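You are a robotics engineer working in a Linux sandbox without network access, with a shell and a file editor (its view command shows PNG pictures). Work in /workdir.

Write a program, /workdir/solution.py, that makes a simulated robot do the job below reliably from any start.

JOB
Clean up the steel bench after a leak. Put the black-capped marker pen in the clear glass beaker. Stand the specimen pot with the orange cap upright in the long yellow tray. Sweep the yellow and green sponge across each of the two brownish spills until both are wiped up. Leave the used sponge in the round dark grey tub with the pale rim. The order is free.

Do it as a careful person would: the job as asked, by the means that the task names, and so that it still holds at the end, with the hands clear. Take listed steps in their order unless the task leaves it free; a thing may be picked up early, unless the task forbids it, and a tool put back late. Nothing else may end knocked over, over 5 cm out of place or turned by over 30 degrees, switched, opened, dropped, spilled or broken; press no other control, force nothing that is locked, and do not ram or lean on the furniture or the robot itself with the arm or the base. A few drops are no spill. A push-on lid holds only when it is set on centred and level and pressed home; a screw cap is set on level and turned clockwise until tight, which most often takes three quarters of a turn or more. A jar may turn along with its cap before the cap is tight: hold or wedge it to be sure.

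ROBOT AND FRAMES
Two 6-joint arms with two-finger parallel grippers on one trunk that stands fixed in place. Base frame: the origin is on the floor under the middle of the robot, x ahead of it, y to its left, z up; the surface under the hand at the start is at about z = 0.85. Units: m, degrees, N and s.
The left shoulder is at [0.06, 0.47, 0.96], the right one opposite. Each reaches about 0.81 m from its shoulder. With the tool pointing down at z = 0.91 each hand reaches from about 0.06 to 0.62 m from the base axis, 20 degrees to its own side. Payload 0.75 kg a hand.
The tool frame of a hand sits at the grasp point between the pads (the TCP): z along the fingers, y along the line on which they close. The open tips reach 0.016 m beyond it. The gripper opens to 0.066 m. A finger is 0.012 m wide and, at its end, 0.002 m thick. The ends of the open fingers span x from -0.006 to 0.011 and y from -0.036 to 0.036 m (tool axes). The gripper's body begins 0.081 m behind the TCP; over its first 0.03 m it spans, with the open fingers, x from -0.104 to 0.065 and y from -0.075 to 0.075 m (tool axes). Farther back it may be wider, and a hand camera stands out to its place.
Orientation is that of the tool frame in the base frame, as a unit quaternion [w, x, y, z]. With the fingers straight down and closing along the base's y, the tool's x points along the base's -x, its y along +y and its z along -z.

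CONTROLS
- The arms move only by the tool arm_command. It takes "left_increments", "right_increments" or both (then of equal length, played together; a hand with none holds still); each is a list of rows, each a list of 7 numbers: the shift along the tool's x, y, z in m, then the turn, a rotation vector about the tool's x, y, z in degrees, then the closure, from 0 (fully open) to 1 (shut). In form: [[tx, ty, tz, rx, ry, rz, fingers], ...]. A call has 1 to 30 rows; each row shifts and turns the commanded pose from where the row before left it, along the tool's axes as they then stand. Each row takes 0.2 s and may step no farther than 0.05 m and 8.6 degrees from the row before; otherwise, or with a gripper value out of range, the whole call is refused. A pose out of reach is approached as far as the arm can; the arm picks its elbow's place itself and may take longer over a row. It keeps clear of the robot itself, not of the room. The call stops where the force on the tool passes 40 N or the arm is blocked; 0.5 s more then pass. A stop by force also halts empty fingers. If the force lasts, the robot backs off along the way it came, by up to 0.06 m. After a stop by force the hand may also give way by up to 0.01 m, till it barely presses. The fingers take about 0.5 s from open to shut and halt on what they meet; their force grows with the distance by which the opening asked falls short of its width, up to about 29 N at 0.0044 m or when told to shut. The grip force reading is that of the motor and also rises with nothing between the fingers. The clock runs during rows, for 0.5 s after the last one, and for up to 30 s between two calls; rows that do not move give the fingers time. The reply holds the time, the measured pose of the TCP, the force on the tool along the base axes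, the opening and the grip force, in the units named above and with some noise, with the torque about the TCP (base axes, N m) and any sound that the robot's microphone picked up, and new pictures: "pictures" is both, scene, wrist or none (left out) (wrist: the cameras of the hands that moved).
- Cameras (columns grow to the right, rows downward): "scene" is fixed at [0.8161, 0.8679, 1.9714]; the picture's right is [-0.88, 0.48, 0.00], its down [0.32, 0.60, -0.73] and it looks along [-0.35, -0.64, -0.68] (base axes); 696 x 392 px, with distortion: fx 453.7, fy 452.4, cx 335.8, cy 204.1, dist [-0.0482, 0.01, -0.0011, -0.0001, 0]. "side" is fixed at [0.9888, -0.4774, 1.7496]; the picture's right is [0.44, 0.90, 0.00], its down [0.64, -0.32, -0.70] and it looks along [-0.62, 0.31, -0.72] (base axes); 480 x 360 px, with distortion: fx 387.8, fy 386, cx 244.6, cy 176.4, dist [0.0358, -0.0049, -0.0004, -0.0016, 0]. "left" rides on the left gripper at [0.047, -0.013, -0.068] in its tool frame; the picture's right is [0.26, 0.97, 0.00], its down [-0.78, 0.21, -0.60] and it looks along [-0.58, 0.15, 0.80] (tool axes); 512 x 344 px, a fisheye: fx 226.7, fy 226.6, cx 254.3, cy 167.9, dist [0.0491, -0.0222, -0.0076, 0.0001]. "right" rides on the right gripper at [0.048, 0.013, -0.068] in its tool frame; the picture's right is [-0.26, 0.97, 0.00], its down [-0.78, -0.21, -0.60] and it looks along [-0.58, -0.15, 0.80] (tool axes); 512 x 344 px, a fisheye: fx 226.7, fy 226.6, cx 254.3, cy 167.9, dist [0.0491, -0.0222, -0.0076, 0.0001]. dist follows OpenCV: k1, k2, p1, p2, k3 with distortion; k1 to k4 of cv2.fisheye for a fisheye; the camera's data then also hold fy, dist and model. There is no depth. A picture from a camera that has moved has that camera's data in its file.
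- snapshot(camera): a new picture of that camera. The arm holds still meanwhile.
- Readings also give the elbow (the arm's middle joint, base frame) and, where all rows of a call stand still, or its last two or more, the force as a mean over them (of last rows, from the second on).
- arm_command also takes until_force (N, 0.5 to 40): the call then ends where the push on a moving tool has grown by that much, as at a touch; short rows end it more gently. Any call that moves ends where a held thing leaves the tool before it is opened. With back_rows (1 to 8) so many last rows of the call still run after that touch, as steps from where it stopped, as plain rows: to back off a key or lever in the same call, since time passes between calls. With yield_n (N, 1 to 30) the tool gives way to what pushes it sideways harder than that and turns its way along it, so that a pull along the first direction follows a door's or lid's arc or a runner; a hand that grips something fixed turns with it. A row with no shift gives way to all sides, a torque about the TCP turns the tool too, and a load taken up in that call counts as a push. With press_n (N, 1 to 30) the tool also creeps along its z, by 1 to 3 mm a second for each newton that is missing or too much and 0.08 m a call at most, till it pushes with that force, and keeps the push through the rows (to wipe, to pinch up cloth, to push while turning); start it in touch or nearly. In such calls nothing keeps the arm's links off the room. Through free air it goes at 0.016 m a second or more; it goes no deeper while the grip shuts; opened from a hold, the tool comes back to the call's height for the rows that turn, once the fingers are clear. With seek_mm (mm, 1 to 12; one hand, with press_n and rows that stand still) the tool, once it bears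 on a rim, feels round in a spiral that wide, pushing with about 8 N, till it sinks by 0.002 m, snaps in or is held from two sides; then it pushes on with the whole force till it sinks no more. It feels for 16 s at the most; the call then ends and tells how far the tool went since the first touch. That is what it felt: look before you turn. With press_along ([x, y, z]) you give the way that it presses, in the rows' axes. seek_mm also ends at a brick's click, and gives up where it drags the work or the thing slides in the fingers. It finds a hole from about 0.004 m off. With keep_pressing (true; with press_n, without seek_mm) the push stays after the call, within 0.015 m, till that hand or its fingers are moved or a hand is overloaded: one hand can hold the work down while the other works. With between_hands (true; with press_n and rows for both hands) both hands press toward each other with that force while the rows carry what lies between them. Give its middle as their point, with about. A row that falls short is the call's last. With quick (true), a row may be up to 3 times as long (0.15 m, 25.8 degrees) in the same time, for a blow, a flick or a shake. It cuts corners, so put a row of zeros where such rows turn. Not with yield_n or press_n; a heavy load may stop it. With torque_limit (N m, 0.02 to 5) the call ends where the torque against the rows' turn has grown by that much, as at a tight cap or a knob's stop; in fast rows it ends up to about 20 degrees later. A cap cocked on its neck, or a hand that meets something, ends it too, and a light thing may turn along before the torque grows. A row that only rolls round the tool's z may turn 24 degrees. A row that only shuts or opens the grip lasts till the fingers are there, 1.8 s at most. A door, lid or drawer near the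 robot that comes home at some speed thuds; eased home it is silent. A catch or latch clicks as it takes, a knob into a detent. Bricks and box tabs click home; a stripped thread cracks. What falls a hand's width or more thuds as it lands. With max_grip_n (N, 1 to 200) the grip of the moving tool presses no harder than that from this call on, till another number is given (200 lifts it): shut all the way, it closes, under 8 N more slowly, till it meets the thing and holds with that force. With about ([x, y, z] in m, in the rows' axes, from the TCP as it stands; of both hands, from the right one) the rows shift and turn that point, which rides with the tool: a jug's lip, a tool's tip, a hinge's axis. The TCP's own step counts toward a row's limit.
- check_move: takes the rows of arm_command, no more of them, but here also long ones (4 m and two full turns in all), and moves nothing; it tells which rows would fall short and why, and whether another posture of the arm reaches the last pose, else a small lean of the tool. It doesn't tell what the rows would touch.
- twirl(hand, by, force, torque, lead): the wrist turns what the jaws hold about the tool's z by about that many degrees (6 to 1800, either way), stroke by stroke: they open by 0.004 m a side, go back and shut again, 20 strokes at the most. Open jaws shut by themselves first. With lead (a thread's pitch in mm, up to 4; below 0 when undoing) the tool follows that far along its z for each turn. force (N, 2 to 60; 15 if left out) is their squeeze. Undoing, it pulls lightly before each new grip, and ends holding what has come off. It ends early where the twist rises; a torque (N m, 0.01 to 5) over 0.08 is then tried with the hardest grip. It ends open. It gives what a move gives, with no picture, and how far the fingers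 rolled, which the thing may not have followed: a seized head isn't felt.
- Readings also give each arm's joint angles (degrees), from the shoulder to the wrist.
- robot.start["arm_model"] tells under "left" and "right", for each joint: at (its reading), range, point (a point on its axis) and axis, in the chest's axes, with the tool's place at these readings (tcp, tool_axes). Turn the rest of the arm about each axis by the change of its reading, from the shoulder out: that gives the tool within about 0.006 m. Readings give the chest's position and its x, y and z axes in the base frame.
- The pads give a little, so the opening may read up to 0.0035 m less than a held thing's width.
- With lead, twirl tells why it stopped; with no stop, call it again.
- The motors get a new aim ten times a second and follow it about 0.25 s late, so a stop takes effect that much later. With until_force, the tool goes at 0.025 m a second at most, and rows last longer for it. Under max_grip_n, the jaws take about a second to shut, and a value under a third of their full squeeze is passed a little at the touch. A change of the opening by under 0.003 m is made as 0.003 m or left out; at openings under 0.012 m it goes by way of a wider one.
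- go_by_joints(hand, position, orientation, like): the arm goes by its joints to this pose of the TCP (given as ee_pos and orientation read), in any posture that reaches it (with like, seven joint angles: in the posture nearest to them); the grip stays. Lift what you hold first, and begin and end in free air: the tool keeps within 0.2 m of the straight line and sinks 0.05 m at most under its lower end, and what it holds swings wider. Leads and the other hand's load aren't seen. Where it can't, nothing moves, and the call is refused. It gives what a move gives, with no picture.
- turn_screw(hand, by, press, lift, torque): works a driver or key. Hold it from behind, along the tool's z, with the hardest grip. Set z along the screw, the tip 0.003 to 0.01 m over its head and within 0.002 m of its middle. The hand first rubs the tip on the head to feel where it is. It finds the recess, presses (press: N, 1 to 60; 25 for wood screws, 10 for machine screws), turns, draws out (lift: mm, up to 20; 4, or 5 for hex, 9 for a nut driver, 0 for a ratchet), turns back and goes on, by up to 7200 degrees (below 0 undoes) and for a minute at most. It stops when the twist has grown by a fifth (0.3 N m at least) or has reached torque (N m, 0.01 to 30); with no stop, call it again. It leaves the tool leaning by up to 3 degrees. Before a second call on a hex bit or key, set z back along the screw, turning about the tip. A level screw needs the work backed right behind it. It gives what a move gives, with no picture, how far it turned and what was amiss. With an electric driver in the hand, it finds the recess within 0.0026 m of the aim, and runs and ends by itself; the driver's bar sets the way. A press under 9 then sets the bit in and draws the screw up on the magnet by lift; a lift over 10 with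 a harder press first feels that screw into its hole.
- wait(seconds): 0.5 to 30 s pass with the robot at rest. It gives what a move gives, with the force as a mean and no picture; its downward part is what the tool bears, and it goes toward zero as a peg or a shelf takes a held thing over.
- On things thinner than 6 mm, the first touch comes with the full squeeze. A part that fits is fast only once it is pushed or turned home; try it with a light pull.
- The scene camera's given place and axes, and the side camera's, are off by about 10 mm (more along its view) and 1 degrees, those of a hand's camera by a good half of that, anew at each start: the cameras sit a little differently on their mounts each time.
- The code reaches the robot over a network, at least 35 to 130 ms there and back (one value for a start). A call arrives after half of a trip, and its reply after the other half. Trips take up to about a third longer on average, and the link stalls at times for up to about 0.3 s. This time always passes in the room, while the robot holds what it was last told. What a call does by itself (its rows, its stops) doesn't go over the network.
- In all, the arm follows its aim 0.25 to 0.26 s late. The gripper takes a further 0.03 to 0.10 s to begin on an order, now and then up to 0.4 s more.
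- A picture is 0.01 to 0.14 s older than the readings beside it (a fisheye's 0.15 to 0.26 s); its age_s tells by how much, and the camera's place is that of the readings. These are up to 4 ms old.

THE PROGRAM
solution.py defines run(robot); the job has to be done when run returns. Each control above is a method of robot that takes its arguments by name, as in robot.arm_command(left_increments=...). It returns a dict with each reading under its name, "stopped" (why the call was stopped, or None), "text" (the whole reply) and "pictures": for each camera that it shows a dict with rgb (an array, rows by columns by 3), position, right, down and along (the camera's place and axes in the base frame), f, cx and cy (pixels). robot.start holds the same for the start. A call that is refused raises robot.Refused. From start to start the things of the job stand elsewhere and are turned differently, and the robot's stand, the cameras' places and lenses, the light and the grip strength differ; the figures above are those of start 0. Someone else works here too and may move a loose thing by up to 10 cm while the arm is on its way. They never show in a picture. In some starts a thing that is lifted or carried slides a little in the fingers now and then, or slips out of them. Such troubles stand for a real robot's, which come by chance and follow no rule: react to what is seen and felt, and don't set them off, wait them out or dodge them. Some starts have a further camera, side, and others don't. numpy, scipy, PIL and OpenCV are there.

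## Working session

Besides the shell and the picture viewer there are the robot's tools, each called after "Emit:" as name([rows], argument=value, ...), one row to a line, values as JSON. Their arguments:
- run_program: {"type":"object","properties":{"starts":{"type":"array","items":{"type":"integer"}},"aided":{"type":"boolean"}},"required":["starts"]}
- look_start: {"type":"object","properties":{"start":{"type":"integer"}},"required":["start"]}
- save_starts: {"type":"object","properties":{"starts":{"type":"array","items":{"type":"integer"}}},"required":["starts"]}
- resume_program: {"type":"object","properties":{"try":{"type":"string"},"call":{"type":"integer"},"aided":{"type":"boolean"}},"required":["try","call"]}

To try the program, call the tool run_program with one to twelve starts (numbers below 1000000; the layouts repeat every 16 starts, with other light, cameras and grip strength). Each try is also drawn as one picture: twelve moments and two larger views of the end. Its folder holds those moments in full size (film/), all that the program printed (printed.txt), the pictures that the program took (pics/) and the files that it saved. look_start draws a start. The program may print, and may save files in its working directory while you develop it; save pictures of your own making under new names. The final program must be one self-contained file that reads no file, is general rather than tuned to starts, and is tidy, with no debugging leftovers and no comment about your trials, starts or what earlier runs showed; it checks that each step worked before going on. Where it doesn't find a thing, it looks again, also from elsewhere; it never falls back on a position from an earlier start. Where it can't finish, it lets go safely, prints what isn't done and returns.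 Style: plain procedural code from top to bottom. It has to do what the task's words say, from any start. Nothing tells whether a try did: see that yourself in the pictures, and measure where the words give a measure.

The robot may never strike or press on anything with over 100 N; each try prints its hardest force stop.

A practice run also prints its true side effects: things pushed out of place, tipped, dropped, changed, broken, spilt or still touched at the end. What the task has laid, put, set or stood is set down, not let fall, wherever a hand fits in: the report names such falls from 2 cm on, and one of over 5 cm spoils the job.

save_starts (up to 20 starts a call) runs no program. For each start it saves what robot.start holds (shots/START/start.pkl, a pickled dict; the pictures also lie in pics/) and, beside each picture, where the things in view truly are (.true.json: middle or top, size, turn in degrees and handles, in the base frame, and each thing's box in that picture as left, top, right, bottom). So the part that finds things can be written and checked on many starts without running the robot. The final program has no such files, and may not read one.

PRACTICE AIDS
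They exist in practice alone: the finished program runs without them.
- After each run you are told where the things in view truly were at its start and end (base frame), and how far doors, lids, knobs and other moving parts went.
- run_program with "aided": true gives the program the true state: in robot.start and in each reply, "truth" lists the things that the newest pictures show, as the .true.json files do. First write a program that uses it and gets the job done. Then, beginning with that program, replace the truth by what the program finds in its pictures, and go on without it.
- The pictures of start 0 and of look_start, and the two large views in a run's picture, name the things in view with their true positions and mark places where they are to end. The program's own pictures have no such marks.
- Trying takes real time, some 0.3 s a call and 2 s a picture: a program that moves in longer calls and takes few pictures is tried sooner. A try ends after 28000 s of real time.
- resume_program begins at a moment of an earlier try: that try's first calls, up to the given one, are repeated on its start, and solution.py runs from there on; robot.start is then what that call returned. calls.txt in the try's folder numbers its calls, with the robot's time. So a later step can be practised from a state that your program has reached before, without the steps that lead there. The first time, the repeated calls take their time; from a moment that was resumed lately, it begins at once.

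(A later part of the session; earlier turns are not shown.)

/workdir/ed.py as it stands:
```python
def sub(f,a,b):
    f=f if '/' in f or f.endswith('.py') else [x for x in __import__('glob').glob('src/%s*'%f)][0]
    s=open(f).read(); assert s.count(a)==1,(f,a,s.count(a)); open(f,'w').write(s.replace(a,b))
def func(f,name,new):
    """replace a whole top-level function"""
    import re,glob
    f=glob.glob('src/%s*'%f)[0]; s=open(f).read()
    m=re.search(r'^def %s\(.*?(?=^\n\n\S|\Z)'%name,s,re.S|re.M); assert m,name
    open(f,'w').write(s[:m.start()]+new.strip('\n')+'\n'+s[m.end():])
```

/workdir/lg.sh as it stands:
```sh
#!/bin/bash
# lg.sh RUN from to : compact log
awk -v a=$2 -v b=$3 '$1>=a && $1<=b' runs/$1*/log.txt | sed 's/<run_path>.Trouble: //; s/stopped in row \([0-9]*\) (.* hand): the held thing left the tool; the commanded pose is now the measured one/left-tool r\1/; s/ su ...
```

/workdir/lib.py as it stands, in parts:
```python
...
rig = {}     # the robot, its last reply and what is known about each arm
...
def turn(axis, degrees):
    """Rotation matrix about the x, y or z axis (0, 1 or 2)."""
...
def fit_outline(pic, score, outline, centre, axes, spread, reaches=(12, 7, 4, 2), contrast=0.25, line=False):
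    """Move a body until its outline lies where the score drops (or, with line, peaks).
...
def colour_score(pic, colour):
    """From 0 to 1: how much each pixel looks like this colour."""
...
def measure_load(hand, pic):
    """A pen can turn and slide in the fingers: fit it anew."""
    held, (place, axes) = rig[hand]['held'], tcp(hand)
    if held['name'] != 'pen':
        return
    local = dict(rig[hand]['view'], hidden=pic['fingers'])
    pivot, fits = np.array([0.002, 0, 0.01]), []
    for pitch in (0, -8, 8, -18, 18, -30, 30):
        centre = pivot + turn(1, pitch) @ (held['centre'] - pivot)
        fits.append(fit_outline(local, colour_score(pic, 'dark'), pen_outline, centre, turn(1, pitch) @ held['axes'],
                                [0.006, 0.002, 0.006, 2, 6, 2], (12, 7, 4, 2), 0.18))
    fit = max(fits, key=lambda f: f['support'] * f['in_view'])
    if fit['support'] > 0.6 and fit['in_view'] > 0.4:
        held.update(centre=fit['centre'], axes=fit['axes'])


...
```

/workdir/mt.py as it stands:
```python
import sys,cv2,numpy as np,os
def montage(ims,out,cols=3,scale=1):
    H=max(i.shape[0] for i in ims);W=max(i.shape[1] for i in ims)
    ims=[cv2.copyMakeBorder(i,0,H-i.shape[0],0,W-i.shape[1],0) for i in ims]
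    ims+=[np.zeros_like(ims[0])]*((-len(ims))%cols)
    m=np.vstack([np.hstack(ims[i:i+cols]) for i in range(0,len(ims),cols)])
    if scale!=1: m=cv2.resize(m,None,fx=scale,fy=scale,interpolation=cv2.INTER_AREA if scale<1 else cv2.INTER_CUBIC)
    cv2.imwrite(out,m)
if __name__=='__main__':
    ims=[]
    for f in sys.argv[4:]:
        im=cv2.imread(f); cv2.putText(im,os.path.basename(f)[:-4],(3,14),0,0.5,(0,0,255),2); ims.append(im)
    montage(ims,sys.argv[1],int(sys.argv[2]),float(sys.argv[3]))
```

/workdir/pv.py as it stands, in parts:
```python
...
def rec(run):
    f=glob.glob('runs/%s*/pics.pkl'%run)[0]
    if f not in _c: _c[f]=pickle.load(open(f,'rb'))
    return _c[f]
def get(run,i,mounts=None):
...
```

View /workdir/v/a.png

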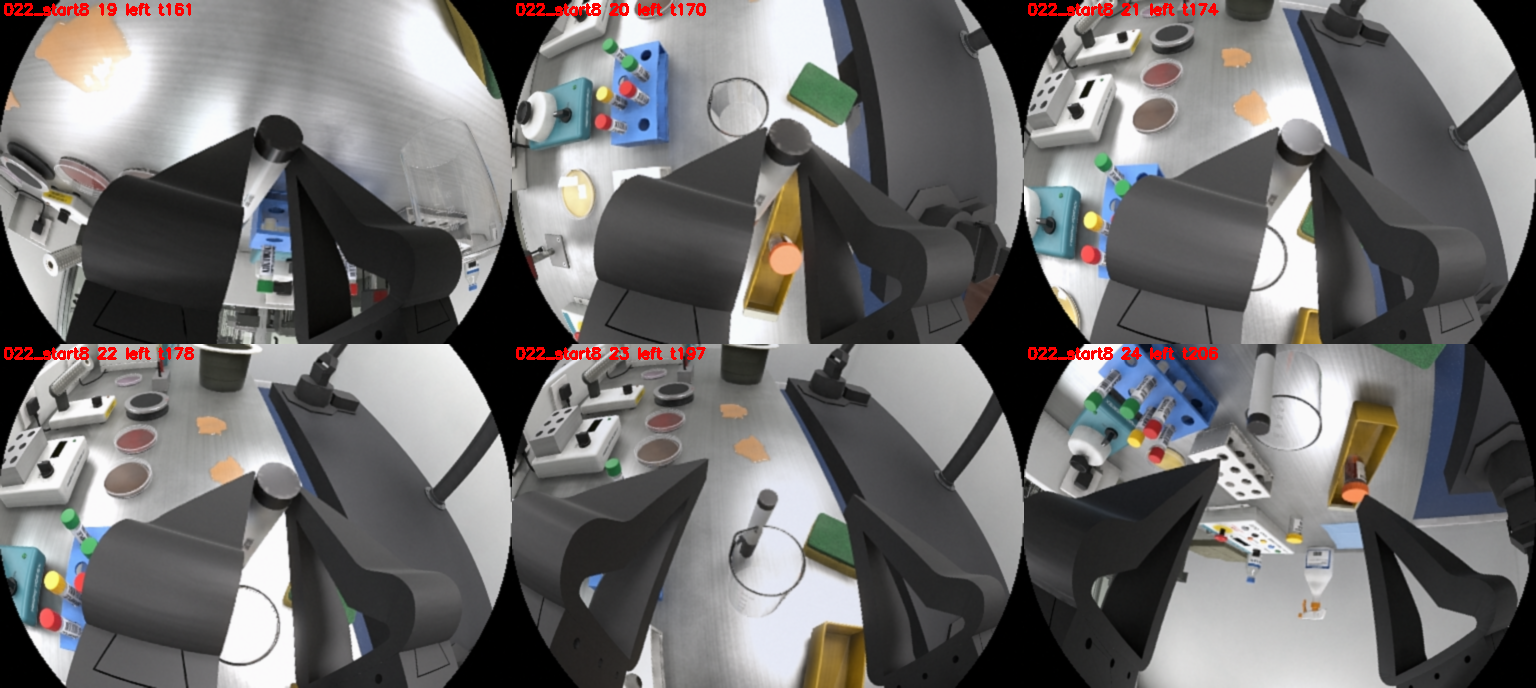

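```bash
cd /workdir; for s in 0 1 3 5 7 10; do echo "== $s"; L=1 W=130 ./lg.sh 022_start$s 0 2000 | awk '/STEP put_pen/{f=1} /END put_pen/{exit} f' | grep -E "load|chose|PICK|lower|TROUBLE|PUT|update beaker" ; done
```

```text
== 0
 121.4 PICK left pen [0.412,0.138,0.859] yaw -184 2.4
 134.0 chose {'turn': 0,'lean': 0,'shift': -0.05,'cost': 1.666} cost 2.4
 149.2 lower True at [0.460,0.134,0.866] goal [0.459,0.135,0.852] F [1.1,0.5,16.8]
 155.4 load [-0.047,-0.000,0.007] [-0.997,-0.021,0.068] w 0.015 21.5 (p19)
 173.0 chose {'heading': 90,'tilt': 8} cost 0.0
 175.3 chose None cost 3.8
 176.6 update beaker [0.454,0.303,0.946] yaw 0 sup 0.89 view 1.00 tcp [0.366,0.379,1.101] hl [91,-48] (p20)
 181.6 load [-0.047,-0.001,0.007] [-0.998,-0.009,0.062] w 0.015 21.0 (p21)
 181.6 update beaker [0.454,0.302,0.950] yaw 0 sup 0.94 view 0.39 tcp [0.452,0.290,1.102] hl [90,-78]
 185.6 load [-0.047,-0.001,0.007] [-0.998,-0.009,0.061] w 0.015 20.9 (p22)
 185.6 update beaker [0.453,0.302,0.943] yaw 0 sup 0.89 view 0.45 tcp [0.453,0.291,1.081] hl [90,-78]
 200.4 lower False at [0.451,0.290,1.046] goal [0.451,0.290,1.046] F [2.1,1.5,5.8]
 211.3 lower True at [0.452,0.297,0.965] goal [0.451,0.297,0.946] F [-14.2,-1.3,7.6]
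 217.7 update beaker [0.452,0.301,0.937] yaw 0 sup 0.84 view 1.00 tcp [0.454,0.366,1.049] hl [91,-79] (p23)
== 1
 259.2 PICK left pen [0.487,0.145,0.859] yaw -52 1.9
 273.1 chose {'turn': 0,'lean': 20,'shift': 0.02,'cost': 0.333} cost 1.9
 285.7 lower True at [0.502,0.137,0.868] goal [0.502,0.136,0.850] F [-2.4,3.1,13.8]
 291.6 TROUBLE the pen slipped out of the fingers [1 stops]
 297.9 chose None cost 3.8
 303.2 chose None cost 6.3
 308.4 PICK left pen [0.495,0.141,0.859] yaw -52 7.1
 317.4 chose {'turn': 0,'lean': 10,'shift': -0.05,'cost': 1.0} cost 7.1
 330.5 lower True at [0.460,0.184,0.867] goal [0.460,0.183,0.854] F [5.4,-3.9,17.8]
 336.4 load [-0.048,-0.000,0.015] [-0.98,-0.011,0.198] w 0.015 18.9 (p44)
 344.9 chose {'heading': 210,'tilt': 8} cost 0.1
 346.7 load [-0.048,0.000,0.016] [-0.979,-0.008,0.202] w 0.015 18.8 (p45)
 346.7 update beaker [0.540,0.332,0.946] yaw 0 sup 1.00 view 0.31 tcp [0.564,0.324,1.105] hl [-150,-70]
 350.8 load [-0.048,0,0.016] [-0.979,-0.004,0.199] w 0.015 18.9 (p46)
 350.8 update beaker [0.540,0.331,0.948] yaw 0 sup 0.97 view 0.46 tcp [0.55,0.338,1.083] hl [-150,-70]
 361.2 lower False at [0.550,0.336,1.054] goal [0.549,0.336,1.054] F [1.9,-1.3,5.5]
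 370.4 lower True at [0.545,0.333,0.978] goal [0.543,0.332,0.954] F [4,-1.7,10.4]
 376.7 update beaker [0.544,0.326,0.950] yaw 0 sup 0.90 view 1.00 tcp [0.487,0.299,1.069] hl [-150,-71] (p47)
== 3
 119.6 PICK left pen [0.442,0.082,0.859] yaw 90 10.7
 132.0 chose {'turn': 0,'lean': -15,'shift': -0.05,'cost': 2.666} cost 10.7
 141.3 TROUBLE the pen is not where it was
 155.2 chose None cost 3.8
 161.2 chose None cost 4.7
 167.0 PICK left pen [0.412,-0.012,0.859] yaw 92 1.5
 175.9 chose {'turn': 180,'lean': 20,'shift': -0.05,'cost': 1.333} cost 1.5
 194.7 lower True at [0.395,0.039,0.865] goal [0.394,0.040,0.847] F [0.6,0.2,11.9]
 201.7 load [-0.043,-0.002,0.027] [0.924,0.014,-0.381] w 0.019 20.1 (p24)
 213.4 chose {'heading': 60,'tilt': 8} cost 0.0
 214.7 load [-0.043,-0.002,0.027] [0.928,0.008,-0.370] w 0.019 20.0 (p25)
 214.7 update beaker [0.376,0.289,0.941] yaw 0 sup 0.94 view 0.45 tcp [0.373,0.286,1.109] hl [61,-59]
 218.2 load [-0.044,-0.002,0.027] [0.930,0.009,-0.367] w 0.019 19.5 (p26)
 218.2 update beaker [0.374,0.289,0.939] yaw 0 sup 0.89 view 0.44 tcp [0.370,0.285,1.077] hl [60,-60]
 230.8 lower False at [0.367,0.285,1.046] goal [0.368,0.284,1.045] F [1.8,1.2,6]
 240.8 lower True at [0.371,0.289,0.969] goal [0.371,0.290,0.945] F [2.6,1.2,14.1]
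 247.6 update beaker [0.372,0.288,0.939] yaw 0 sup 0.93 view 1.00 tcp [0.402,0.343,1.074] hl [60,-61] (p27)
== 5
 130.9 PICK left pen [0.451,0.179,0.859] yaw 117 10.8
 140.0 chose {'turn': 180,'lean': 10,'shift': -0.05,'cost': 2.0} cost 10.8
 153.7 lower True at [0.422,0.218,0.866] goal [0.422,0.217,0.852] F [1,2.1,21.2]
 158.9 load [-0.047,-0.000,0.017] [0.981,-0.003,-0.190] w 0.019 19.3 (p19)
 170.1 chose {'heading': 90,'tilt': 8} cost 0.0
 171.2 load [-0.046,-0.001,0.016] [0.978,0.004,-0.206] w 0.017 18.0 (p20)
 171.2 update beaker [0.409,0.336,0.936] yaw 0 sup 1.00 view 0.60 tcp [0.420,0.351,1.105] hl [91,-71]
 174.7 load [-0.051,-0.001,0.010] [0.991,0.036,0.128] w 0.017 18.0 (p21)
 174.7 update beaker [0.411,0.336,0.939] yaw 0 sup 0.97 view 0.46 tcp [0.406,0.327,1.070] hl [90,-70]
 178.4 load [-0.048,-0.001,0.016] [0.978,0.005,-0.206] w 0.017 17.5 (p22)
 178.4 update beaker [0.408,0.334,0.938] yaw 0 sup 0.98 view 0.53 tcp [0.406,0.335,1.074] hl [90,-89]
 181.9 load [-0.046,-0.001,0.016] [0.978,0.011,-0.204] w 0.017 18.3 (p23)
 181.9 update beaker [0.410,0.336,0.939] yaw 0 sup 0.97 view 0.49 tcp [0.405,0.325,1.075] hl [90,-70]
 192.3 lower False at [0.407,0.326,1.045] goal [0.408,0.326,1.044] F [4.1,-0.1,5.9]
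 201.2 lower True at [0.408,0.331,0.964] goal [0.408,0.332,0.944] F [-7.9,0.1,9.2]
 207.0 update beaker [0.411,0.333,0.935] yaw 0 sup 0.88 view 1.00 tcp [0.408,0.397,1.057] hl [90,-71] (p24)
== 7
 186.9 PICK left pen [0.516,0.069,0.859] yaw -70 1.9
 195.2 chose {'turn': 0,'lean': 20,'shift': -0.05,'cost': 0.333} cost 1.9
 208.0 lower True at [0.494,0.119,0.871] goal [0.494,0.119,0.859] F [6,-4.5,10.7]
 212.9 load [-0.043,0.000,0.023] [-0.940,0.009,0.340] w 0.015 21.3 (p22)
 225.6 chose {'heading': 90,'tilt': 8} cost 0.0
 226.7 load [-0.044,-0.000,0.023] [-0.942,0.011,0.333] w 0.015 21.3 (p23)
 226.7 update beaker [0.513,0.270,0.946] yaw 0 sup 1.00 view 0.45 tcp [0.518,0.261,1.103] hl [90,-62]
 230.5 load [-0.044,-0.000,0.023] [-0.942,0.008,0.334] w 0.015 21.1 (p24)
 230.5 update beaker [0.514,0.271,0.946] yaw 0 sup 1.00 view 0.41 tcp [0.514,0.261,1.081] hl [90,-63]
 239.0 lower False at [0.516,0.262,1.051] goal [0.515,0.262,1.051] F [2,-0.6,4.8]
 245.5 lower True at [0.515,0.267,0.977] goal [0.515,0.268,0.951] F [2.1,0.9,10.1]
 250.9 update beaker [0.519,0.269,0.948] yaw 0 sup 0.84 view 1.00 tcp [0.516,0.331,1.079] hl [90,-63] (p25)
== 10
 109.6 PICK left pen [0.453,0.059,0.859] yaw -180 2.8
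 118.8 chose {'turn': 180,'lean': 10,'shift': -0.05,'cost': 2.0} cost 2.8
 136.2 lower True at [0.411,0.052,0.867] goal [0.411,0.052,0.854] F [0.7,-1.2,12.1]
 143.1 load [-0.047,-0.002,0.014] [0.987,0.01,-0.159] w 0.019 19.2 (p19)
 146.8 TROUBLE the pen slipped out of the fingers [1 stops]
 154.0 chose None cost 4.0
 158.7 chose None cost 4.9
 164.1 PICK left pen [0.431,0.061,0.859] yaw 174 5.7
 175.3 chose {'turn': 180,'lean': 0,'shift': -0.05,'cost': 2.666} cost 5.7
 193.5 lower True at [0.397,0.062,0.865] goal [0.396,0.061,0.851] F [3.2,-3.7,14.8]
 200.0 load [-0.044,-0.002,0.005] [1,0.009,-0.002] w 0.019 19.4 (p26)
 211.8 chose {'heading': 225,'tilt': 8} cost 0.7
 213.4 chose None cost 5.7
 214.6 update beaker [0.294,0.227,0.947] yaw 0 sup 1.00 view 0.85 tcp [0.268,0.267,1.152] hl [-136,-82] (p27)
 218.0 load [-0.044,-0.000,0.005] [0.999,0.011,0.005] w 0.019 19.2 (p28)
 218.0 update beaker [0.291,0.227,0.950] yaw 0 sup 1.00 view 0.46 tcp [0.303,0.233,1.101] hl [-135,-82]
 221.8 load [-0.044,-0.000,0.005] [0.999,0.012,0.011] w 0.019 19.0 (p29)
 221.8 update beaker [0.292,0.227,0.948] yaw 0 sup 1.00 view 0.49 tcp [0.301,0.233,1.08] hl [-135,-82]
 234.1 lower False at [0.301,0.230,1.047] goal [0.300,0.232,1.047] F [1.1,-4.4,5.3]
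 243.4 lower True at [0.297,0.227,0.972] goal [0.295,0.228,0.947] F [-0.1,-1.4,16.2]
 249.6 update beaker [0.289,0.224,0.954] yaw 0 sup 0.80 view 1.00 tcp [0.244,0.177,1.047] hl [-135,-83] (p30)
```

```bash
cd /workdir; python3 pv.py plain c4 022_start0 19 22 022_start1 44 46 022_start3 24 26 022_start5 19 21 022_start7 22 24 022_start10 26 29
```

```text
(no output)
```

View /workdir/v/a.png

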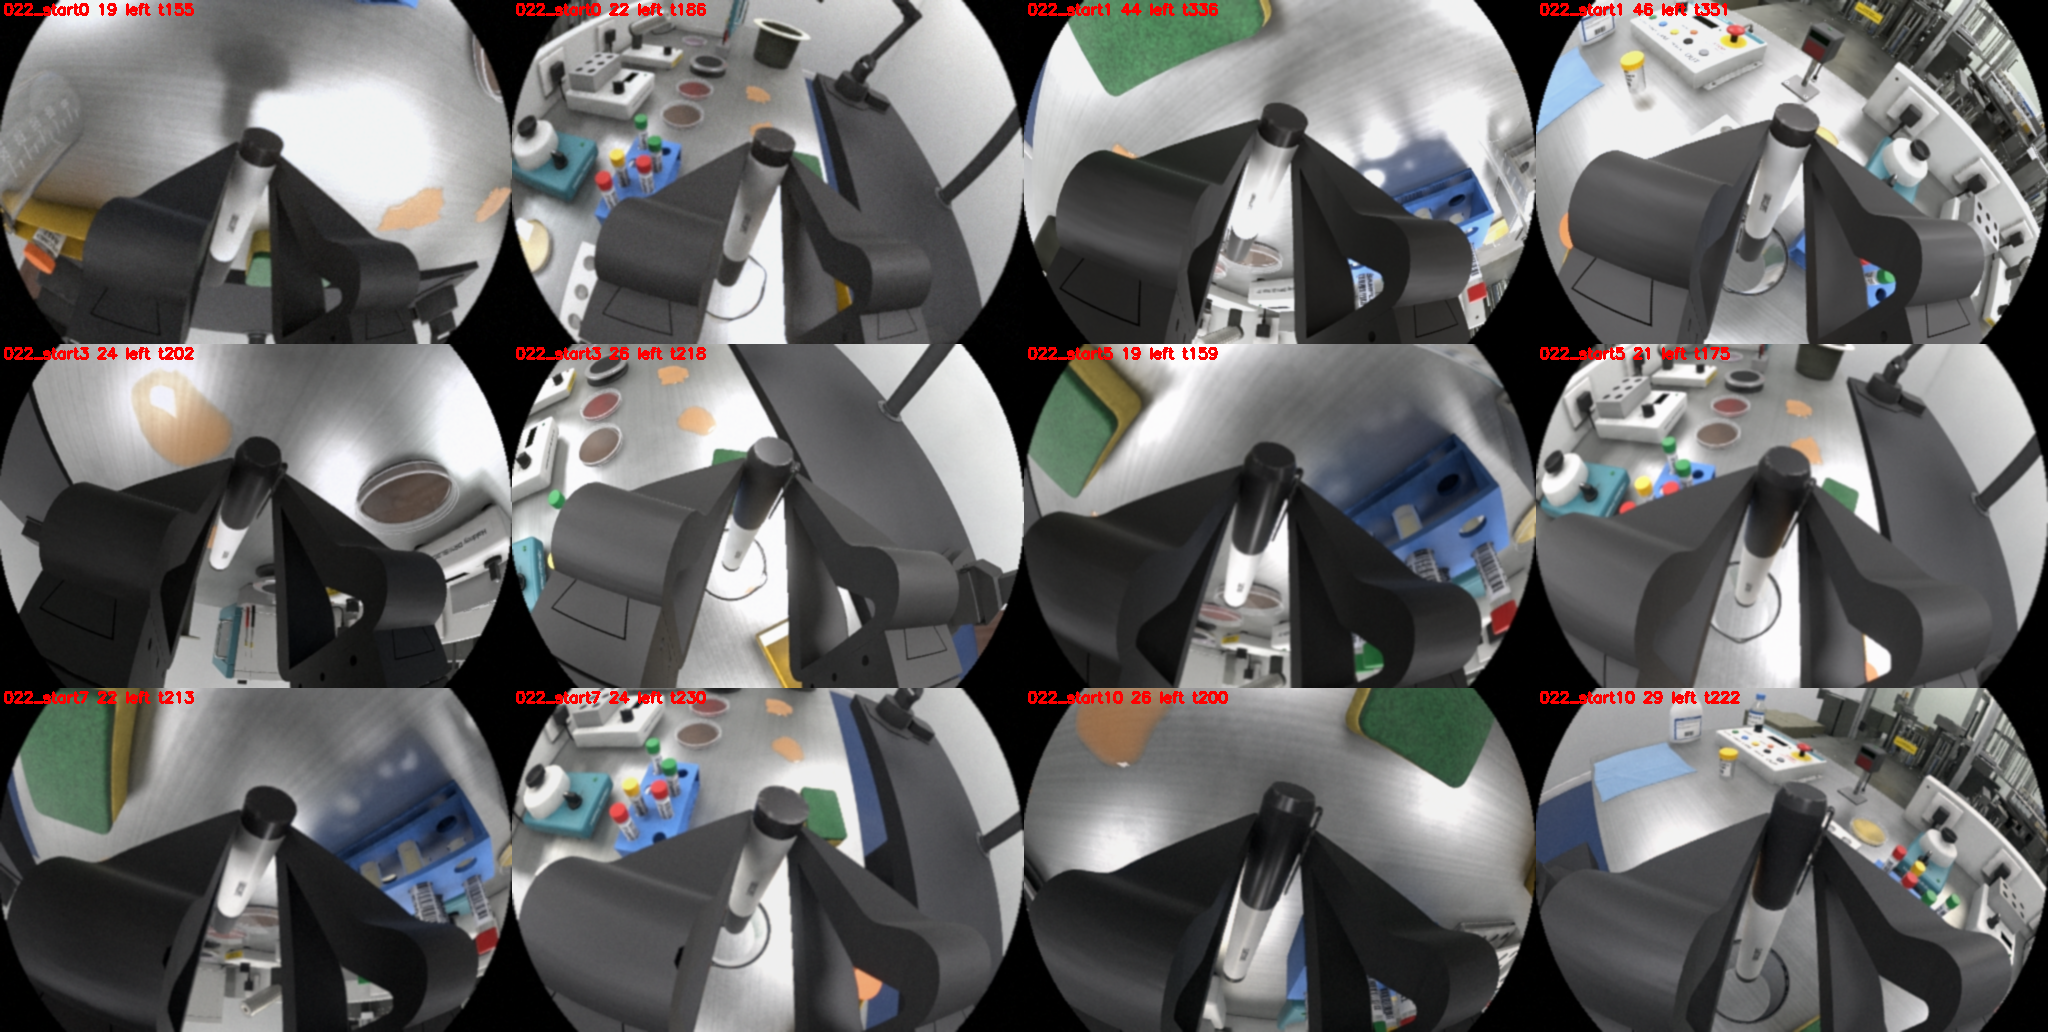

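```bash
cd /workdir; cat > t12.py <<'E'
import sys,numpy as np,lib as S,glob
from pv import get,rec
for run in sys.argv[1:]:
    R=rec(run); first=None
    for i,r in enumerate(R):
        h=r['camera']
        if h in S.HANDS and r['arms'][h]['held'] and r['arms'][h]['held']['name']=='pen':
            pic=get(run,i)
            if i==0 or not (R[i-1]['arms'][h]['held']): first=S.rig[h]['held']
            held=first
            local=dict(S.rig[h]['view'],hidden=pic['fingers'])
            pivot=np.array([0.002,0,0.01]); out=[]
            sg=np.sign(held['axes'][:,0]@(held['centre']-pivot))
            p0=np.degrees(np.arctan2(sg*held['axes'][2,0],-sg*held['axes'][0,0]))
            for pitch in (0,-8,8,-18,18,-30,30):
                c=pivot+S.turn(1,pitch)@(held['centre']-pivot)
                f=S.fit_outline(local,S.colour_score(pic,'dark'),S.pen_outline,c,S.turn(1,pitch)@held['axes'],[0.006,0.002,0.006,2,6,2],(12,7,4,2),0.18)
                out.append('%3.0f:%.2f/%.2f'%(np.degrees(np.arctan2(sg*f['axes'][2,0],-sg*f['axes'][0,0])),f['support'],f['in_view']))
            print(run[4:],i,'cap' if sg<0 else 'plug','%3.0f'%p0,'my %.4f'%S.rig[h]['mount'][0][1],' '.join(out))
E
python3 t12.py 022_start{0,1,3,5,7,8,10}_ 2>&1 | head -40; ls runs | tail -9
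```

```text
Traceback (most recent call last):
  File "/workdir/t12.py", line 4, in <module>
    R=rec(run); first=None
  File "/workdir/pv.py", line 9, in rec
    f=glob.glob('runs/%s*/pics.pkl'%run)[0]
      ~~~~~~~~~~~~~~~~~~~~~~~~~~~~~~~~~~^^^
IndexError: list index out of range
021_start8
022_start0
022_start1
022_start10
022_start3
022_start4
022_start5
022_start7
022_start8
```

```bash
cd /workdir; sed -i "s#f=glob.glob('runs/%s\*/pics.pkl'%run)\[0\]#f=sorted(glob.glob('runs/%s*/pics.pkl'%run),key=len)[0]#" pv.py; sed -i 's#runs/$1\*/log.txt#$(ls -d runs/$1* | awk "{print length, \\$0}" | sort -n | head -1 | cut -d" " -f2)/log.txt#' lg.sh; python3 t12.py 022_start{0,1,3,5,7,8,10} 2>&1 | head -40; ./lg.sh 022_start1 0 40 | head -3
```

```text
start0 19 plug  -0 my -0.0016   4:0.61/0.68   3:0.34/0.93   4:0.63/0.68 -13:0.23/0.93  18:0.50/0.60 -28:0.20/0.77  21:0.62/0.65
start0 20 plug  -0 my -0.0016   7:0.61/0.63   8:0.66/0.63   7:0.66/0.63 -15:0.14/0.97  21:0.51/0.62 -23:0.19/0.87  28:0.33/0.67
start0 21 plug  -0 my -0.0016   4:0.87/0.63   3:0.92/0.63   4:0.89/0.63  -6:0.43/0.90   8:0.68/0.68 -22:0.36/0.55  21:0.65/0.62
start0 22 plug  -0 my -0.0016   3:0.92/0.63   3:0.95/0.63   4:0.84/0.63  -7:0.30/0.88   8:0.63/0.68 -24:0.32/0.62  23:0.49/0.65
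start1 44 plug  10 my 0.0024  11:0.76/0.82  11:0.72/0.77  12:0.76/0.82  -1:0.37/0.90  31:0.41/0.62 -16:0.32/0.95  35:0.38/0.62
start1 45 plug  10 my 0.0024  11:0.55/0.93  11:0.59/0.93  11:0.61/0.93   2:0.45/0.92  29:0.45/0.85 -13:0.27/0.73  32:0.35/0.92
start1 46 plug  10 my 0.0024  12:0.76/0.92  12:0.78/0.92  11:0.78/0.92   1:0.44/0.92  30:0.54/0.93 -19:0.21/0.97  33:0.54/0.93
start3 24 cap  21 my 0.0011  22:0.72/0.72  22:0.70/0.72  28:0.44/0.68  11:0.52/0.87  41:0.47/0.67 -16:0.38/0.92  42:0.49/0.65
start3 25 cap  21 my 0.0011  22:0.70/0.72   4:0.51/0.82  27:0.48/0.70   4:0.51/0.82  41:0.45/0.67 -13:0.22/0.83  41:0.51/0.68
start3 26 cap  21 my 0.0011  22:0.72/0.72   3:0.53/0.82  27:0.49/0.72   2:0.51/0.82  41:0.53/0.67  -5:0.22/0.82  42:0.46/0.62
start5 19 cap  10 my 0.0057  11:0.67/0.80  -4:0.62/0.87  11:0.69/0.80 -13:0.59/0.90  35:0.46/0.68 -28:0.36/0.93  35:0.45/0.67
start5 20 cap  10 my 0.0057  12:0.77/0.72   7:0.71/0.75  19:0.43/0.70   5:0.66/0.78  34:0.54/0.65 -13:0.45/0.82  34:0.50/0.63
start5 21 cap  10 my 0.0057  12:0.74/0.72  -8:0.67/0.82  19:0.46/0.68  -8:0.67/0.82  34:0.47/0.63 -12:0.47/0.82  34:0.46/0.65
start5 22 cap  10 my 0.0057  12:0.64/0.70   8:0.50/0.73  22:0.46/0.68  -5:0.24/0.77  34:0.37/0.63 -29:0.48/0.80  34:0.34/0.63
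start5 23 cap  10 my 0.0057  12:0.72/0.72   9:0.60/0.75  18:0.45/0.70  -9:0.58/0.80  33:0.50/0.63 -16:0.45/0.82  33:0.50/0.63
start7 22 plug  21 my -0.0005  20:0.76/0.68  14:0.68/0.62  20:0.78/0.68   9:0.36/0.93  30:0.50/0.67  -7:0.33/0.97  54:0.34/0.58
start7 23 plug  21 my -0.0005  19:0.88/0.67  19:0.93/0.67  19:0.95/0.67   9:0.32/0.93  30:0.59/0.62  -1:0.33/0.70  51:0.00/0.43
start7 24 plug  21 my -0.0005  20:0.93/0.67  20:0.93/0.67  20:0.90/0.67   9:0.30/0.93  30:0.58/0.63   1:0.30/0.72  51:0.00/0.45
start8 19 plug  20 my -0.0073  15:0.78/0.45  13:0.70/0.38  25:1.00/0.22  -1:0.53/0.32  32:0.83/0.20  -5:0.36/0.37  51:0.88/0.27
start8 20 plug  20 my -0.0073  20:1.00/0.17  11:0.47/0.32  24:0.91/0.18  -3:0.62/0.22  35:0.90/0.17 -10:0.33/0.30  47:0.75/0.20
start8 21 plug  20 my -0.0073  21:1.00/0.17  16:0.90/0.17  27:1.00/0.17  11:0.90/0.17  35:1.00/0.17  -9:0.36/0.37  47:0.73/0.18
start8 22 plug  20 my -0.0073  22:1.00/0.17  17:0.82/0.18  27:1.00/0.17  11:0.80/0.17  35:0.90/0.17  -5:0.50/0.20  46:0.80/0.17
start10 19 cap  10 my 0.0004   9:0.79/0.70  -1:0.63/0.72  16:0.44/0.68  -1:0.60/0.72  20:0.41/0.68 -24:0.36/0.75  35:0.51/0.65
start10 26 cap  -0 my 0.0004   0:0.80/0.73  -3:0.61/0.73   8:0.53/0.72 -15:0.47/0.75   8:0.48/0.73 -24:0.62/0.62  32:0.47/0.63
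start10 27 cap  -0 my 0.0004  -1:0.79/0.78  -8:0.57/0.82  12:0.51/0.75  -9:0.57/0.82  12:0.57/0.77 -29:0.60/0.58  32:0.47/0.67
start10 28 cap  -0 my 0.0004  -1:0.80/0.83  -5:0.60/0.83   9:0.51/0.82 -21:0.62/0.92   9:0.50/0.80 -23:0.57/0.70  34:0.43/0.73
start10 29 cap  -0 my 0.0004  -1:0.76/0.82  -1:0.76/0.82   5:0.48/0.80 -20:0.61/0.85   9:0.55/0.82 -28:0.61/0.60  34:0.49/0.78
 0.0 STEP look_round
 0.0 go right [0.3,-0.35,1.13] hl [10,0]
 0.0 go left [0.32,0.47,1.14] hl [0,0]
```

```bash
cd /workdir; python3 - <<'E'
from ed import *
sub('80','''    fit = max(fits, key=lambda f: f['support'] * f['in_view'])
    if fit['support'] > 0.6 and fit['in_view'] > 0.4:
''','''    fit = max(fits, key=lambda f: f['support'] * (f['in_view'] > 0.55))
    if fit['support'] > 0.7 and fit['in_view'] > 0.55:
''')
sub('80','"""A pen can turn and slide in the fingers: fit it anew."""','"""A pen can turn and slide in the fingers: fit it anew, if they don\'t hide its far end."""')
E
W=150 ./lg.sh 022_start1 0 260 | grep -v "^ *[0-9.]* go" | head -70
```

```text
 0.0 STEP look_round
 33.8 agree rack [0.631,0.208,0.9] yaw 90 0.8s (p9)
 33.8 agree tub [0.436,-0.474,0.99] yaw 0 1.2s
 33.8 agree tray [0.433,0.460,0.886] yaw 23 0.7s
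 33.8 agree beaker None 2.7s
 33.8 agree pot [0.355,-0.088,0.914] yaw 0 66.1s
 33.8 agree sponge [0.379,0.166,0.882] yaw 71 0.6s
 33.8 agree pen [0.488,0.147,0.859] yaw -53 8.4s
 33.8 spills [([0.476,-0.180],5948),([0.445,-0.008],5092)]
 76.6 agree rack [0.632,0.207,0.9] yaw 90 0.8s (p19)
 76.6 agree tub [0.435,-0.477,0.99] yaw 0 1.1s
 76.6 agree tray [0.430,0.461,0.886] yaw 23 0.5s
 76.6 agree beaker [0.536,0.326,0.945] yaw 0 2.2s
 76.6 agree pot [0.357,-0.090,0.914] yaw 0 3.3s
 76.6 agree sponge [0.379,0.159,0.882] yaw 72 1.2s
 76.6 agree pen [0.487,0.145,0.859] yaw -52 12.0s
 76.6 spills [([0.447,-0.010],5084),([0.476,-0.182],5968)]
 76.6 END look_round True cpu 106 real 689
 76.6 STEP stand_pot_in_tray
 76.6 PICK left pot [0.357,-0.090,0.914] yaw 0 1.3
 104.0 fingers left (0.066,) 0.065 0.0
 111.6 chose {'turn': 285,'lean': 35,'shift': 0,'cost': 1.333} cost 1.3
 112.8 update pot None tcp [0.340,-0.035,0.998] hl [-76,35] (p20)
 112.8 TROUBLE the pot is not where it was
 117.1 FIND pot
 129.4 chose None cost 4.0
 135.5 chose None cost 4.7
 140.8 agree pot [0.355,-0.088,0.914] yaw 0 1.3s (p24)
 140.8 PICK left pot [0.355,-0.088,0.914] yaw 0 1.3
 144.7 fingers left (0.066,) 0.065 0.1
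 155.8 chose {'turn': 315,'lean': 35,'shift': 0,'cost': 1.333} cost 1.3
 157.1 update pot None tcp [0.312,-0.049,0.998] hl [-45,35] (p25)
 157.1 TROUBLE the pot is not where it was
 161.6 FIND pot
 173.7 chose None cost 4.0
 179.3 chose None cost 4.7
 184.5 agree pot [0.355,-0.088,0.914] yaw 0 1.1s (p29)
 184.5 PICK left pot [0.355,-0.088,0.914] yaw 0 1.3
 188.0 fingers left (0.066,) 0.065 0.0
 197.4 chose {'turn': 255,'lean': 45,'shift': 0,'cost': 2.0} cost 1.3
 199.2 update pot [0.353,-0.079,0.911] yaw 0 sup 0.99 view 1.00 tcp [0.371,-0.019,0.981] hl [-105,45] (p30)
 205.2 update pot [0.352,-0.080,0.912] yaw 0 sup 1.00 view 1.00 tcp [0.360,-0.052,0.943] hl [-105,45] (p31)
 212.0 fingers left (0,18) 0.040 16.0
 228.0 chose {'shift': 0,'turn': 40} cost 0.0
 229.3 update tray [0.428,0.467,0.893] yaw 22 sup 0.97 view 0.47 tcp [0.410,0.425,1.005] hl [63,46] (p33)
 235.6 update tray [0.427,0.469,0.889] yaw 20 sup 1.00 view 0.36 tcp [0.429,0.469,0.971] hl [62,45] (p34)
 245.7 lower False at [0.428,0.471,0.945] goal [0.427,0.471,0.946] F [2.7,-2.3,6.9]
 253.8 lower True at [0.430,0.472,0.923] goal [0.427,0.471,0.899] F [2.1,-2.2,13.7]
 256.2 fingers left (0.066,) 0.065 0.0
 259.2 update tray [0.435,0.465,0.894] yaw 23 sup 0.82 view 0.69 tcp [0.398,0.416,0.985] hl [61,46] (p35)
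 259.2 update pot [0.430,0.468,0.925] yaw 0 sup 0.99 view 1.00 tcp [0.398,0.416,0.985] hl [61,46]
 259.2 confirmed tray True
 259.2 END stand_pot_in_tray True cpu 17 real 1000
 259.2 STEP put_pen_in_beaker
 259.2 PICK left pen [0.487,0.145,0.859] yaw -52 1.9
```

```bash
cd /workdir; W=150 ./lg.sh 022_start7 0 1300 | grep -E "agree|spills|WIPE|remains|TROUBLE|PUT|PICK|STEP" | head -70
```

```text
 0.0 STEP look_round
 31.9 agree rack [0.635,0.122,0.9] yaw 92 0.9s (p9)
 31.9 agree tub [0.442,-0.463,0.99] yaw 0 1.1s
 31.9 agree tray [0.366,0.315,0.886] yaw 69 0.5s
 31.9 agree beaker [0.515,0.270,0.945] yaw 0 2.4s
 31.9 agree pot [0.366,-0.181,0.914] yaw 0 3.3s
 31.9 agree sponge [0.400,0.071,0.882] yaw 100 1.0s
 31.9 agree pen [0.516,0.069,0.859] yaw -70 13.6s
 31.9 spills [([0.452,-0.102],3928),([0.485,-0.268],5176)]
 31.9 STEP stand_pot_in_tray
 31.9 PICK right pot [0.366,-0.181,0.914] yaw 0 0.0
 113.0 PUT right 1 [0.386,-0.15,0.914] yaw -0 (p12)
 125.3 PICK left pot [0.387,-0.15,0.914] yaw -0 3.2
 186.9 STEP put_pen_in_beaker
 186.9 PICK left pen [0.516,0.069,0.859] yaw -70 1.9
 250.9 STEP wipe_spills
 250.9 PICK left sponge [0.397,0.065,0.882] yaw 102 0.3
 289.7 PUT left 1 [0.386,-0.03,0.882] yaw 88 (p33) [1 stops]
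 301.7 PICK right sponge [0.383,-0.021,0.885] yaw -91 sup 1.00 view 0.89 11.9
 336.0 WIPE right [0.452,-0.102] 3928 (p41)
 375.9 remains False (p43)
 375.9 WIPE right [0.485,-0.268] 5176
 416.4 remains ([0.487,-0.299],352) (p45)
 416.4 WIPE right [0.487,-0.299] 352
 448.1 remains ([0.507,-0.296],260) (p47)
 448.1 WIPE right [0.507,-0.296] 260
 479.0 remains ([0.507,-0.296],248) (p49)
 479.0 TROUBLE some of a spill is still there
 481.0 WIPE right [0.485,-0.268] 5176
 519.6 remains ([0.508,-0.295],224) (p51)
 519.6 WIPE right [0.508,-0.295] 224
 548.4 remains ([0.51,-0.299],88) (p53)
 548.4 WIPE right [0.51,-0.299] 88
 577.4 remains ([0.510,-0.3],64) (p55)
 577.4 TROUBLE some of a spill is still there
 579.4 WIPE right [0.485,-0.268] 5176
 610.9 remains ([0.510,-0.3],64) (p57)
 610.9 WIPE right [0.510,-0.3] 64
 615.8 remains ([0.510,-0.299],68) (p59)
 615.8 WIPE right [0.510,-0.299] 68
 620.7 remains ([0.509,-0.299],64) (p61)
 620.7 TROUBLE some of a spill is still there
 622.7 WIPE right [0.485,-0.268] 5176
 664.0 remains ([0.51,-0.3],68) (p63)
 664.0 WIPE right [0.51,-0.3] 68
 684.4 remains ([0.51,-0.3],68) (p65)
 684.4 WIPE right [0.51,-0.3] 68
 704.9 remains ([0.509,-0.299],72) (p67)
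 704.9 TROUBLE some of a spill is still there
 707.0 WIPE right [0.485,-0.268] 5176
 738.1 remains ([0.510,-0.299],120) (p69)
 738.1 WIPE right [0.510,-0.299] 120
 742.3 remains ([0.510,-0.299],136) (p71)
 742.3 WIPE right [0.510,-0.299] 136
 746.3 remains ([0.510,-0.3],128) (p73)
 746.3 TROUBLE some of a spill is still there
 748.3 WIPE right [0.485,-0.268] 5176
 789.3 remains ([0.510,-0.299],60) (p75)
 789.3 WIPE right [0.510,-0.299] 60
 806.5 remains ([0.510,-0.3],64) (p77)
 806.5 WIPE right [0.510,-0.3] 64
 823.8 remains ([0.509,-0.299],60) (p79)
 823.8 TROUBLE some of a spill is still there
 825.8 END wipe_spills False cpu 26 real 3143
 825.8 STEP empty_hands
 825.8 PUT right 40 [0.386,-0.09,0.882] yaw 49
 841.3 STEP empty_hands
 841.3 STEP stand_pot_in_tray
 842.4 STEP put_pen_in_beaker
 858.1 STEP wipe_spills
```

```bash
cd /workdir; python3 pv.py c3 022_start1 20 25 30 022_start7 44 45 59
```

```text
(no output)
```

View /workdir/v/a.png

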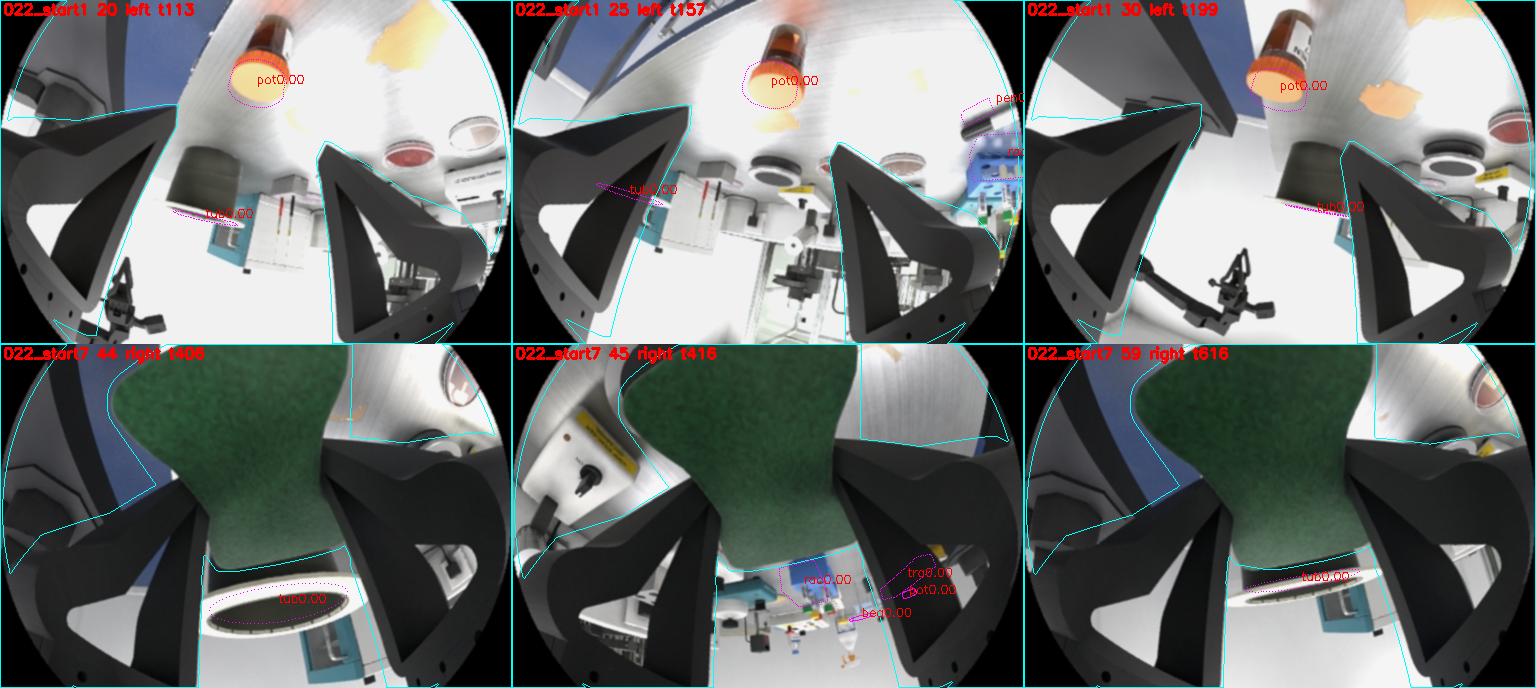

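```bash
cd /workdir; cat > t13.py <<'E'
import numpy as np,cv2,lib as S
from pv import get
for run,i,pts in (('022_start1',20,[(258,82),(258,55),(400,45),(430,25),(330,100),(350,40)]),('022_start1',25,[(262,88),(262,62),(270,120),(370,78),(330,60)]),('022_start1',30,[(250,85),(365,98),(300,120)]),('022_start8',19,[(100,75),(70,30),(130,90)])):
    p=get(run,i); hsv=cv2.cvtColor(p['rgb'],cv2.COLOR_RGB2HSV)
    for x,y in pts: print(run,i,(x,y),p['rgb'][y,x].round(),hsv[y,x].round(2),'or %.2f tan %.2f'%(S.colour_score(p,'orange')[y,x],S.colour_score(p,'tan')[y,x]))
    print(p['rgb'].max((0,1)))
E
python3 t13.py; cat ev2.py | head -50
```

```text
022_start1 20 (258, 82) [241. 223. 161.] [ 46.21   0.33 241.39] or 0.00 tan 1.00
022_start1 20 (258, 55) [238. 113.  59.] [ 18.17   0.75 238.12] or 1.00 tan 1.00
022_start1 20 (400, 45) [242. 215. 154.] [ 41.55   0.36 241.64] or 0.24 tan 1.00
022_start1 20 (430, 25) [242. 241. 183.] [ 59.62   0.24 241.53] or 0.00 tan 0.63
022_start1 20 (330, 100) [242. 242. 242.] [179.93   0.   241.7 ] or 0.00 tan 0.00
022_start1 20 (350, 40) [242. 242. 242.] [180.    0.  241.7] or 0.00 tan 0.00
[241.6957 241.6957 241.6957]
022_start1 25 (262, 88) [242. 224. 174.] [ 44.08   0.28 241.53] or 0.00 tan 0.91
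022_start1 25 (262, 62) [182.  95.  63.] [ 16.19   0.66 182.04] or 1.00 tan 1.00
022_start1 25 (270, 120) [241. 230. 185.] [ 47.69   0.23 241.41] or 0.00 tan 0.73
022_start1 25 (370, 78) [241. 242. 242.] [180.     0.   241.53] or 0.00 tan 0.00
022_start1 25 (330, 60) [240. 241. 241.] [207.33   0.   240.74] or 0.00 tan 0.00
[241.53 241.53 241.53]
022_start1 30 (250, 85) [242. 196. 138.] [ 33.2    0.43 242.34] or 0.86 tan 1.00
022_start1 30 (365, 98) [242. 196. 152.] [ 29.15   0.37 242.17] or 0.70 tan 1.00
022_start1 30 (300, 120) [135. 134. 131.] [ 47.78   0.03 135.02] or 0.00 tan 0.00
[242.5 242.5 242.5]
022_start8 19 (100, 75) [251. 251. 251.] [208.57   0.   251.3 ] or 0.00 tan 0.00
022_start8 19 (70, 30) [208. 159. 114.] [ 28.56   0.45 208.02] or 0.93 tan 1.00
022_start8 19 (130, 90) [251. 251. 251.] [259.82   0.   251.3 ] or 0.00 tan 0.00
[251.3044 251.3044 251.3044]
import os; os.environ['OMP_NUM_THREADS']='1'; os.environ['OPENBLAS_NUM_THREADS']='1'
from ev import *
import multiprocessing as mp
cv2.setNumThreads(1)
names=sys.argv[1:] or ['sponge','pot','tray','tub','pen','beaker','rack']
def job(f):
    out=[]
    for k,p in enumerate(load(f)):
        for n in names:
            t=truth_xy(p['T'],n); t3=np.r_[t,S.HEIGHT[n]]
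            u=S.project(p,t3); vis=S.sample(p['hidden'].astype(np.float32),u[None,None],1)[0,0]==0
            S.world.clear()
            if n!='rack': S.world['rack']={'centre':np.r_[truth_xy(p['T'],'rack'),0.9],'yaw':90}
            fs=[x for x in S.candidates(p,n) if n=='rack' or S.in_work_area(x['centre'])]
            for x in fs: x['err']=x['centre']-t3; x['range']=np.linalg.norm(x['centre']-p['at'])
            out.append(dict(f=f,k=k,tag=p['tag'],name=n,vis=vis,fits=fs,hand=p['hand'],range=np.linalg.norm(t3-p['at']),steep=(p['at'][2]-t3[2])/np.linalg.norm((t3-p['at'])[:2])))
    return out
if __name__=='__main__':
    with mp.Pool(2) as P: R=sum(P.map(job,FILES),[])
    pickle.dump(R,open('v/ev2.pkl','wb'))
    for n in names:
        rs=[r for r in R if r['name']==n]
        tp=[];fp=[];miss=[]
        for r in rs:
            lim=0.025+0.1*min(r['range'],0.4)
            g=[x for x in r['fits'] if np.hypot(*x['err'][:2])<lim]; b=[x for x in r['fits'] if np.hypot(*x['err'][:2])>=lim]
            if g: tp.append((max(g,key=lambda x:x['support']),r))
            elif r['vis'] and r['steep']>0.6 and r['range']<0.4: miss.append(r['tag'])
            fp+=[(x,r) for x in b]
        print('==',n,'tp',len(tp),'miss',len(miss),miss[:12])
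        near=[x for x,r in tp if r['range']<0.45 and r['steep']>0.6 and x['in_view']>0.6]
        print('  tp support pct',np.percentile([x['support'] for x in near],[0,5,10,25,50]),len(near),' err xy/z mm',np.percentile([np.hypot(*x['err'][:2])*1e3 for x in near],[50,90,100]),np.percentile([x['err'][2]*1e3 for x in near],[0,10,50,90,100]))
        print('  scene',[(round(float(x['support']),2),(x['err']*1e3).round().tolist()) for x,r in tp if not r['hand']])
        fp.sort(key=lambda a:-a[0]['support']*(a[0]['in_view']>0.85))
        for x,r in fp[:6]: print('  fp',r['tag'],'sup %.2f view %.2f range %.2f'%(x['support'],x['in_view'],x['range']),x['centre'],{k:round(float(x[k]),2) for k in('plain','stray','line') if k in x})
```

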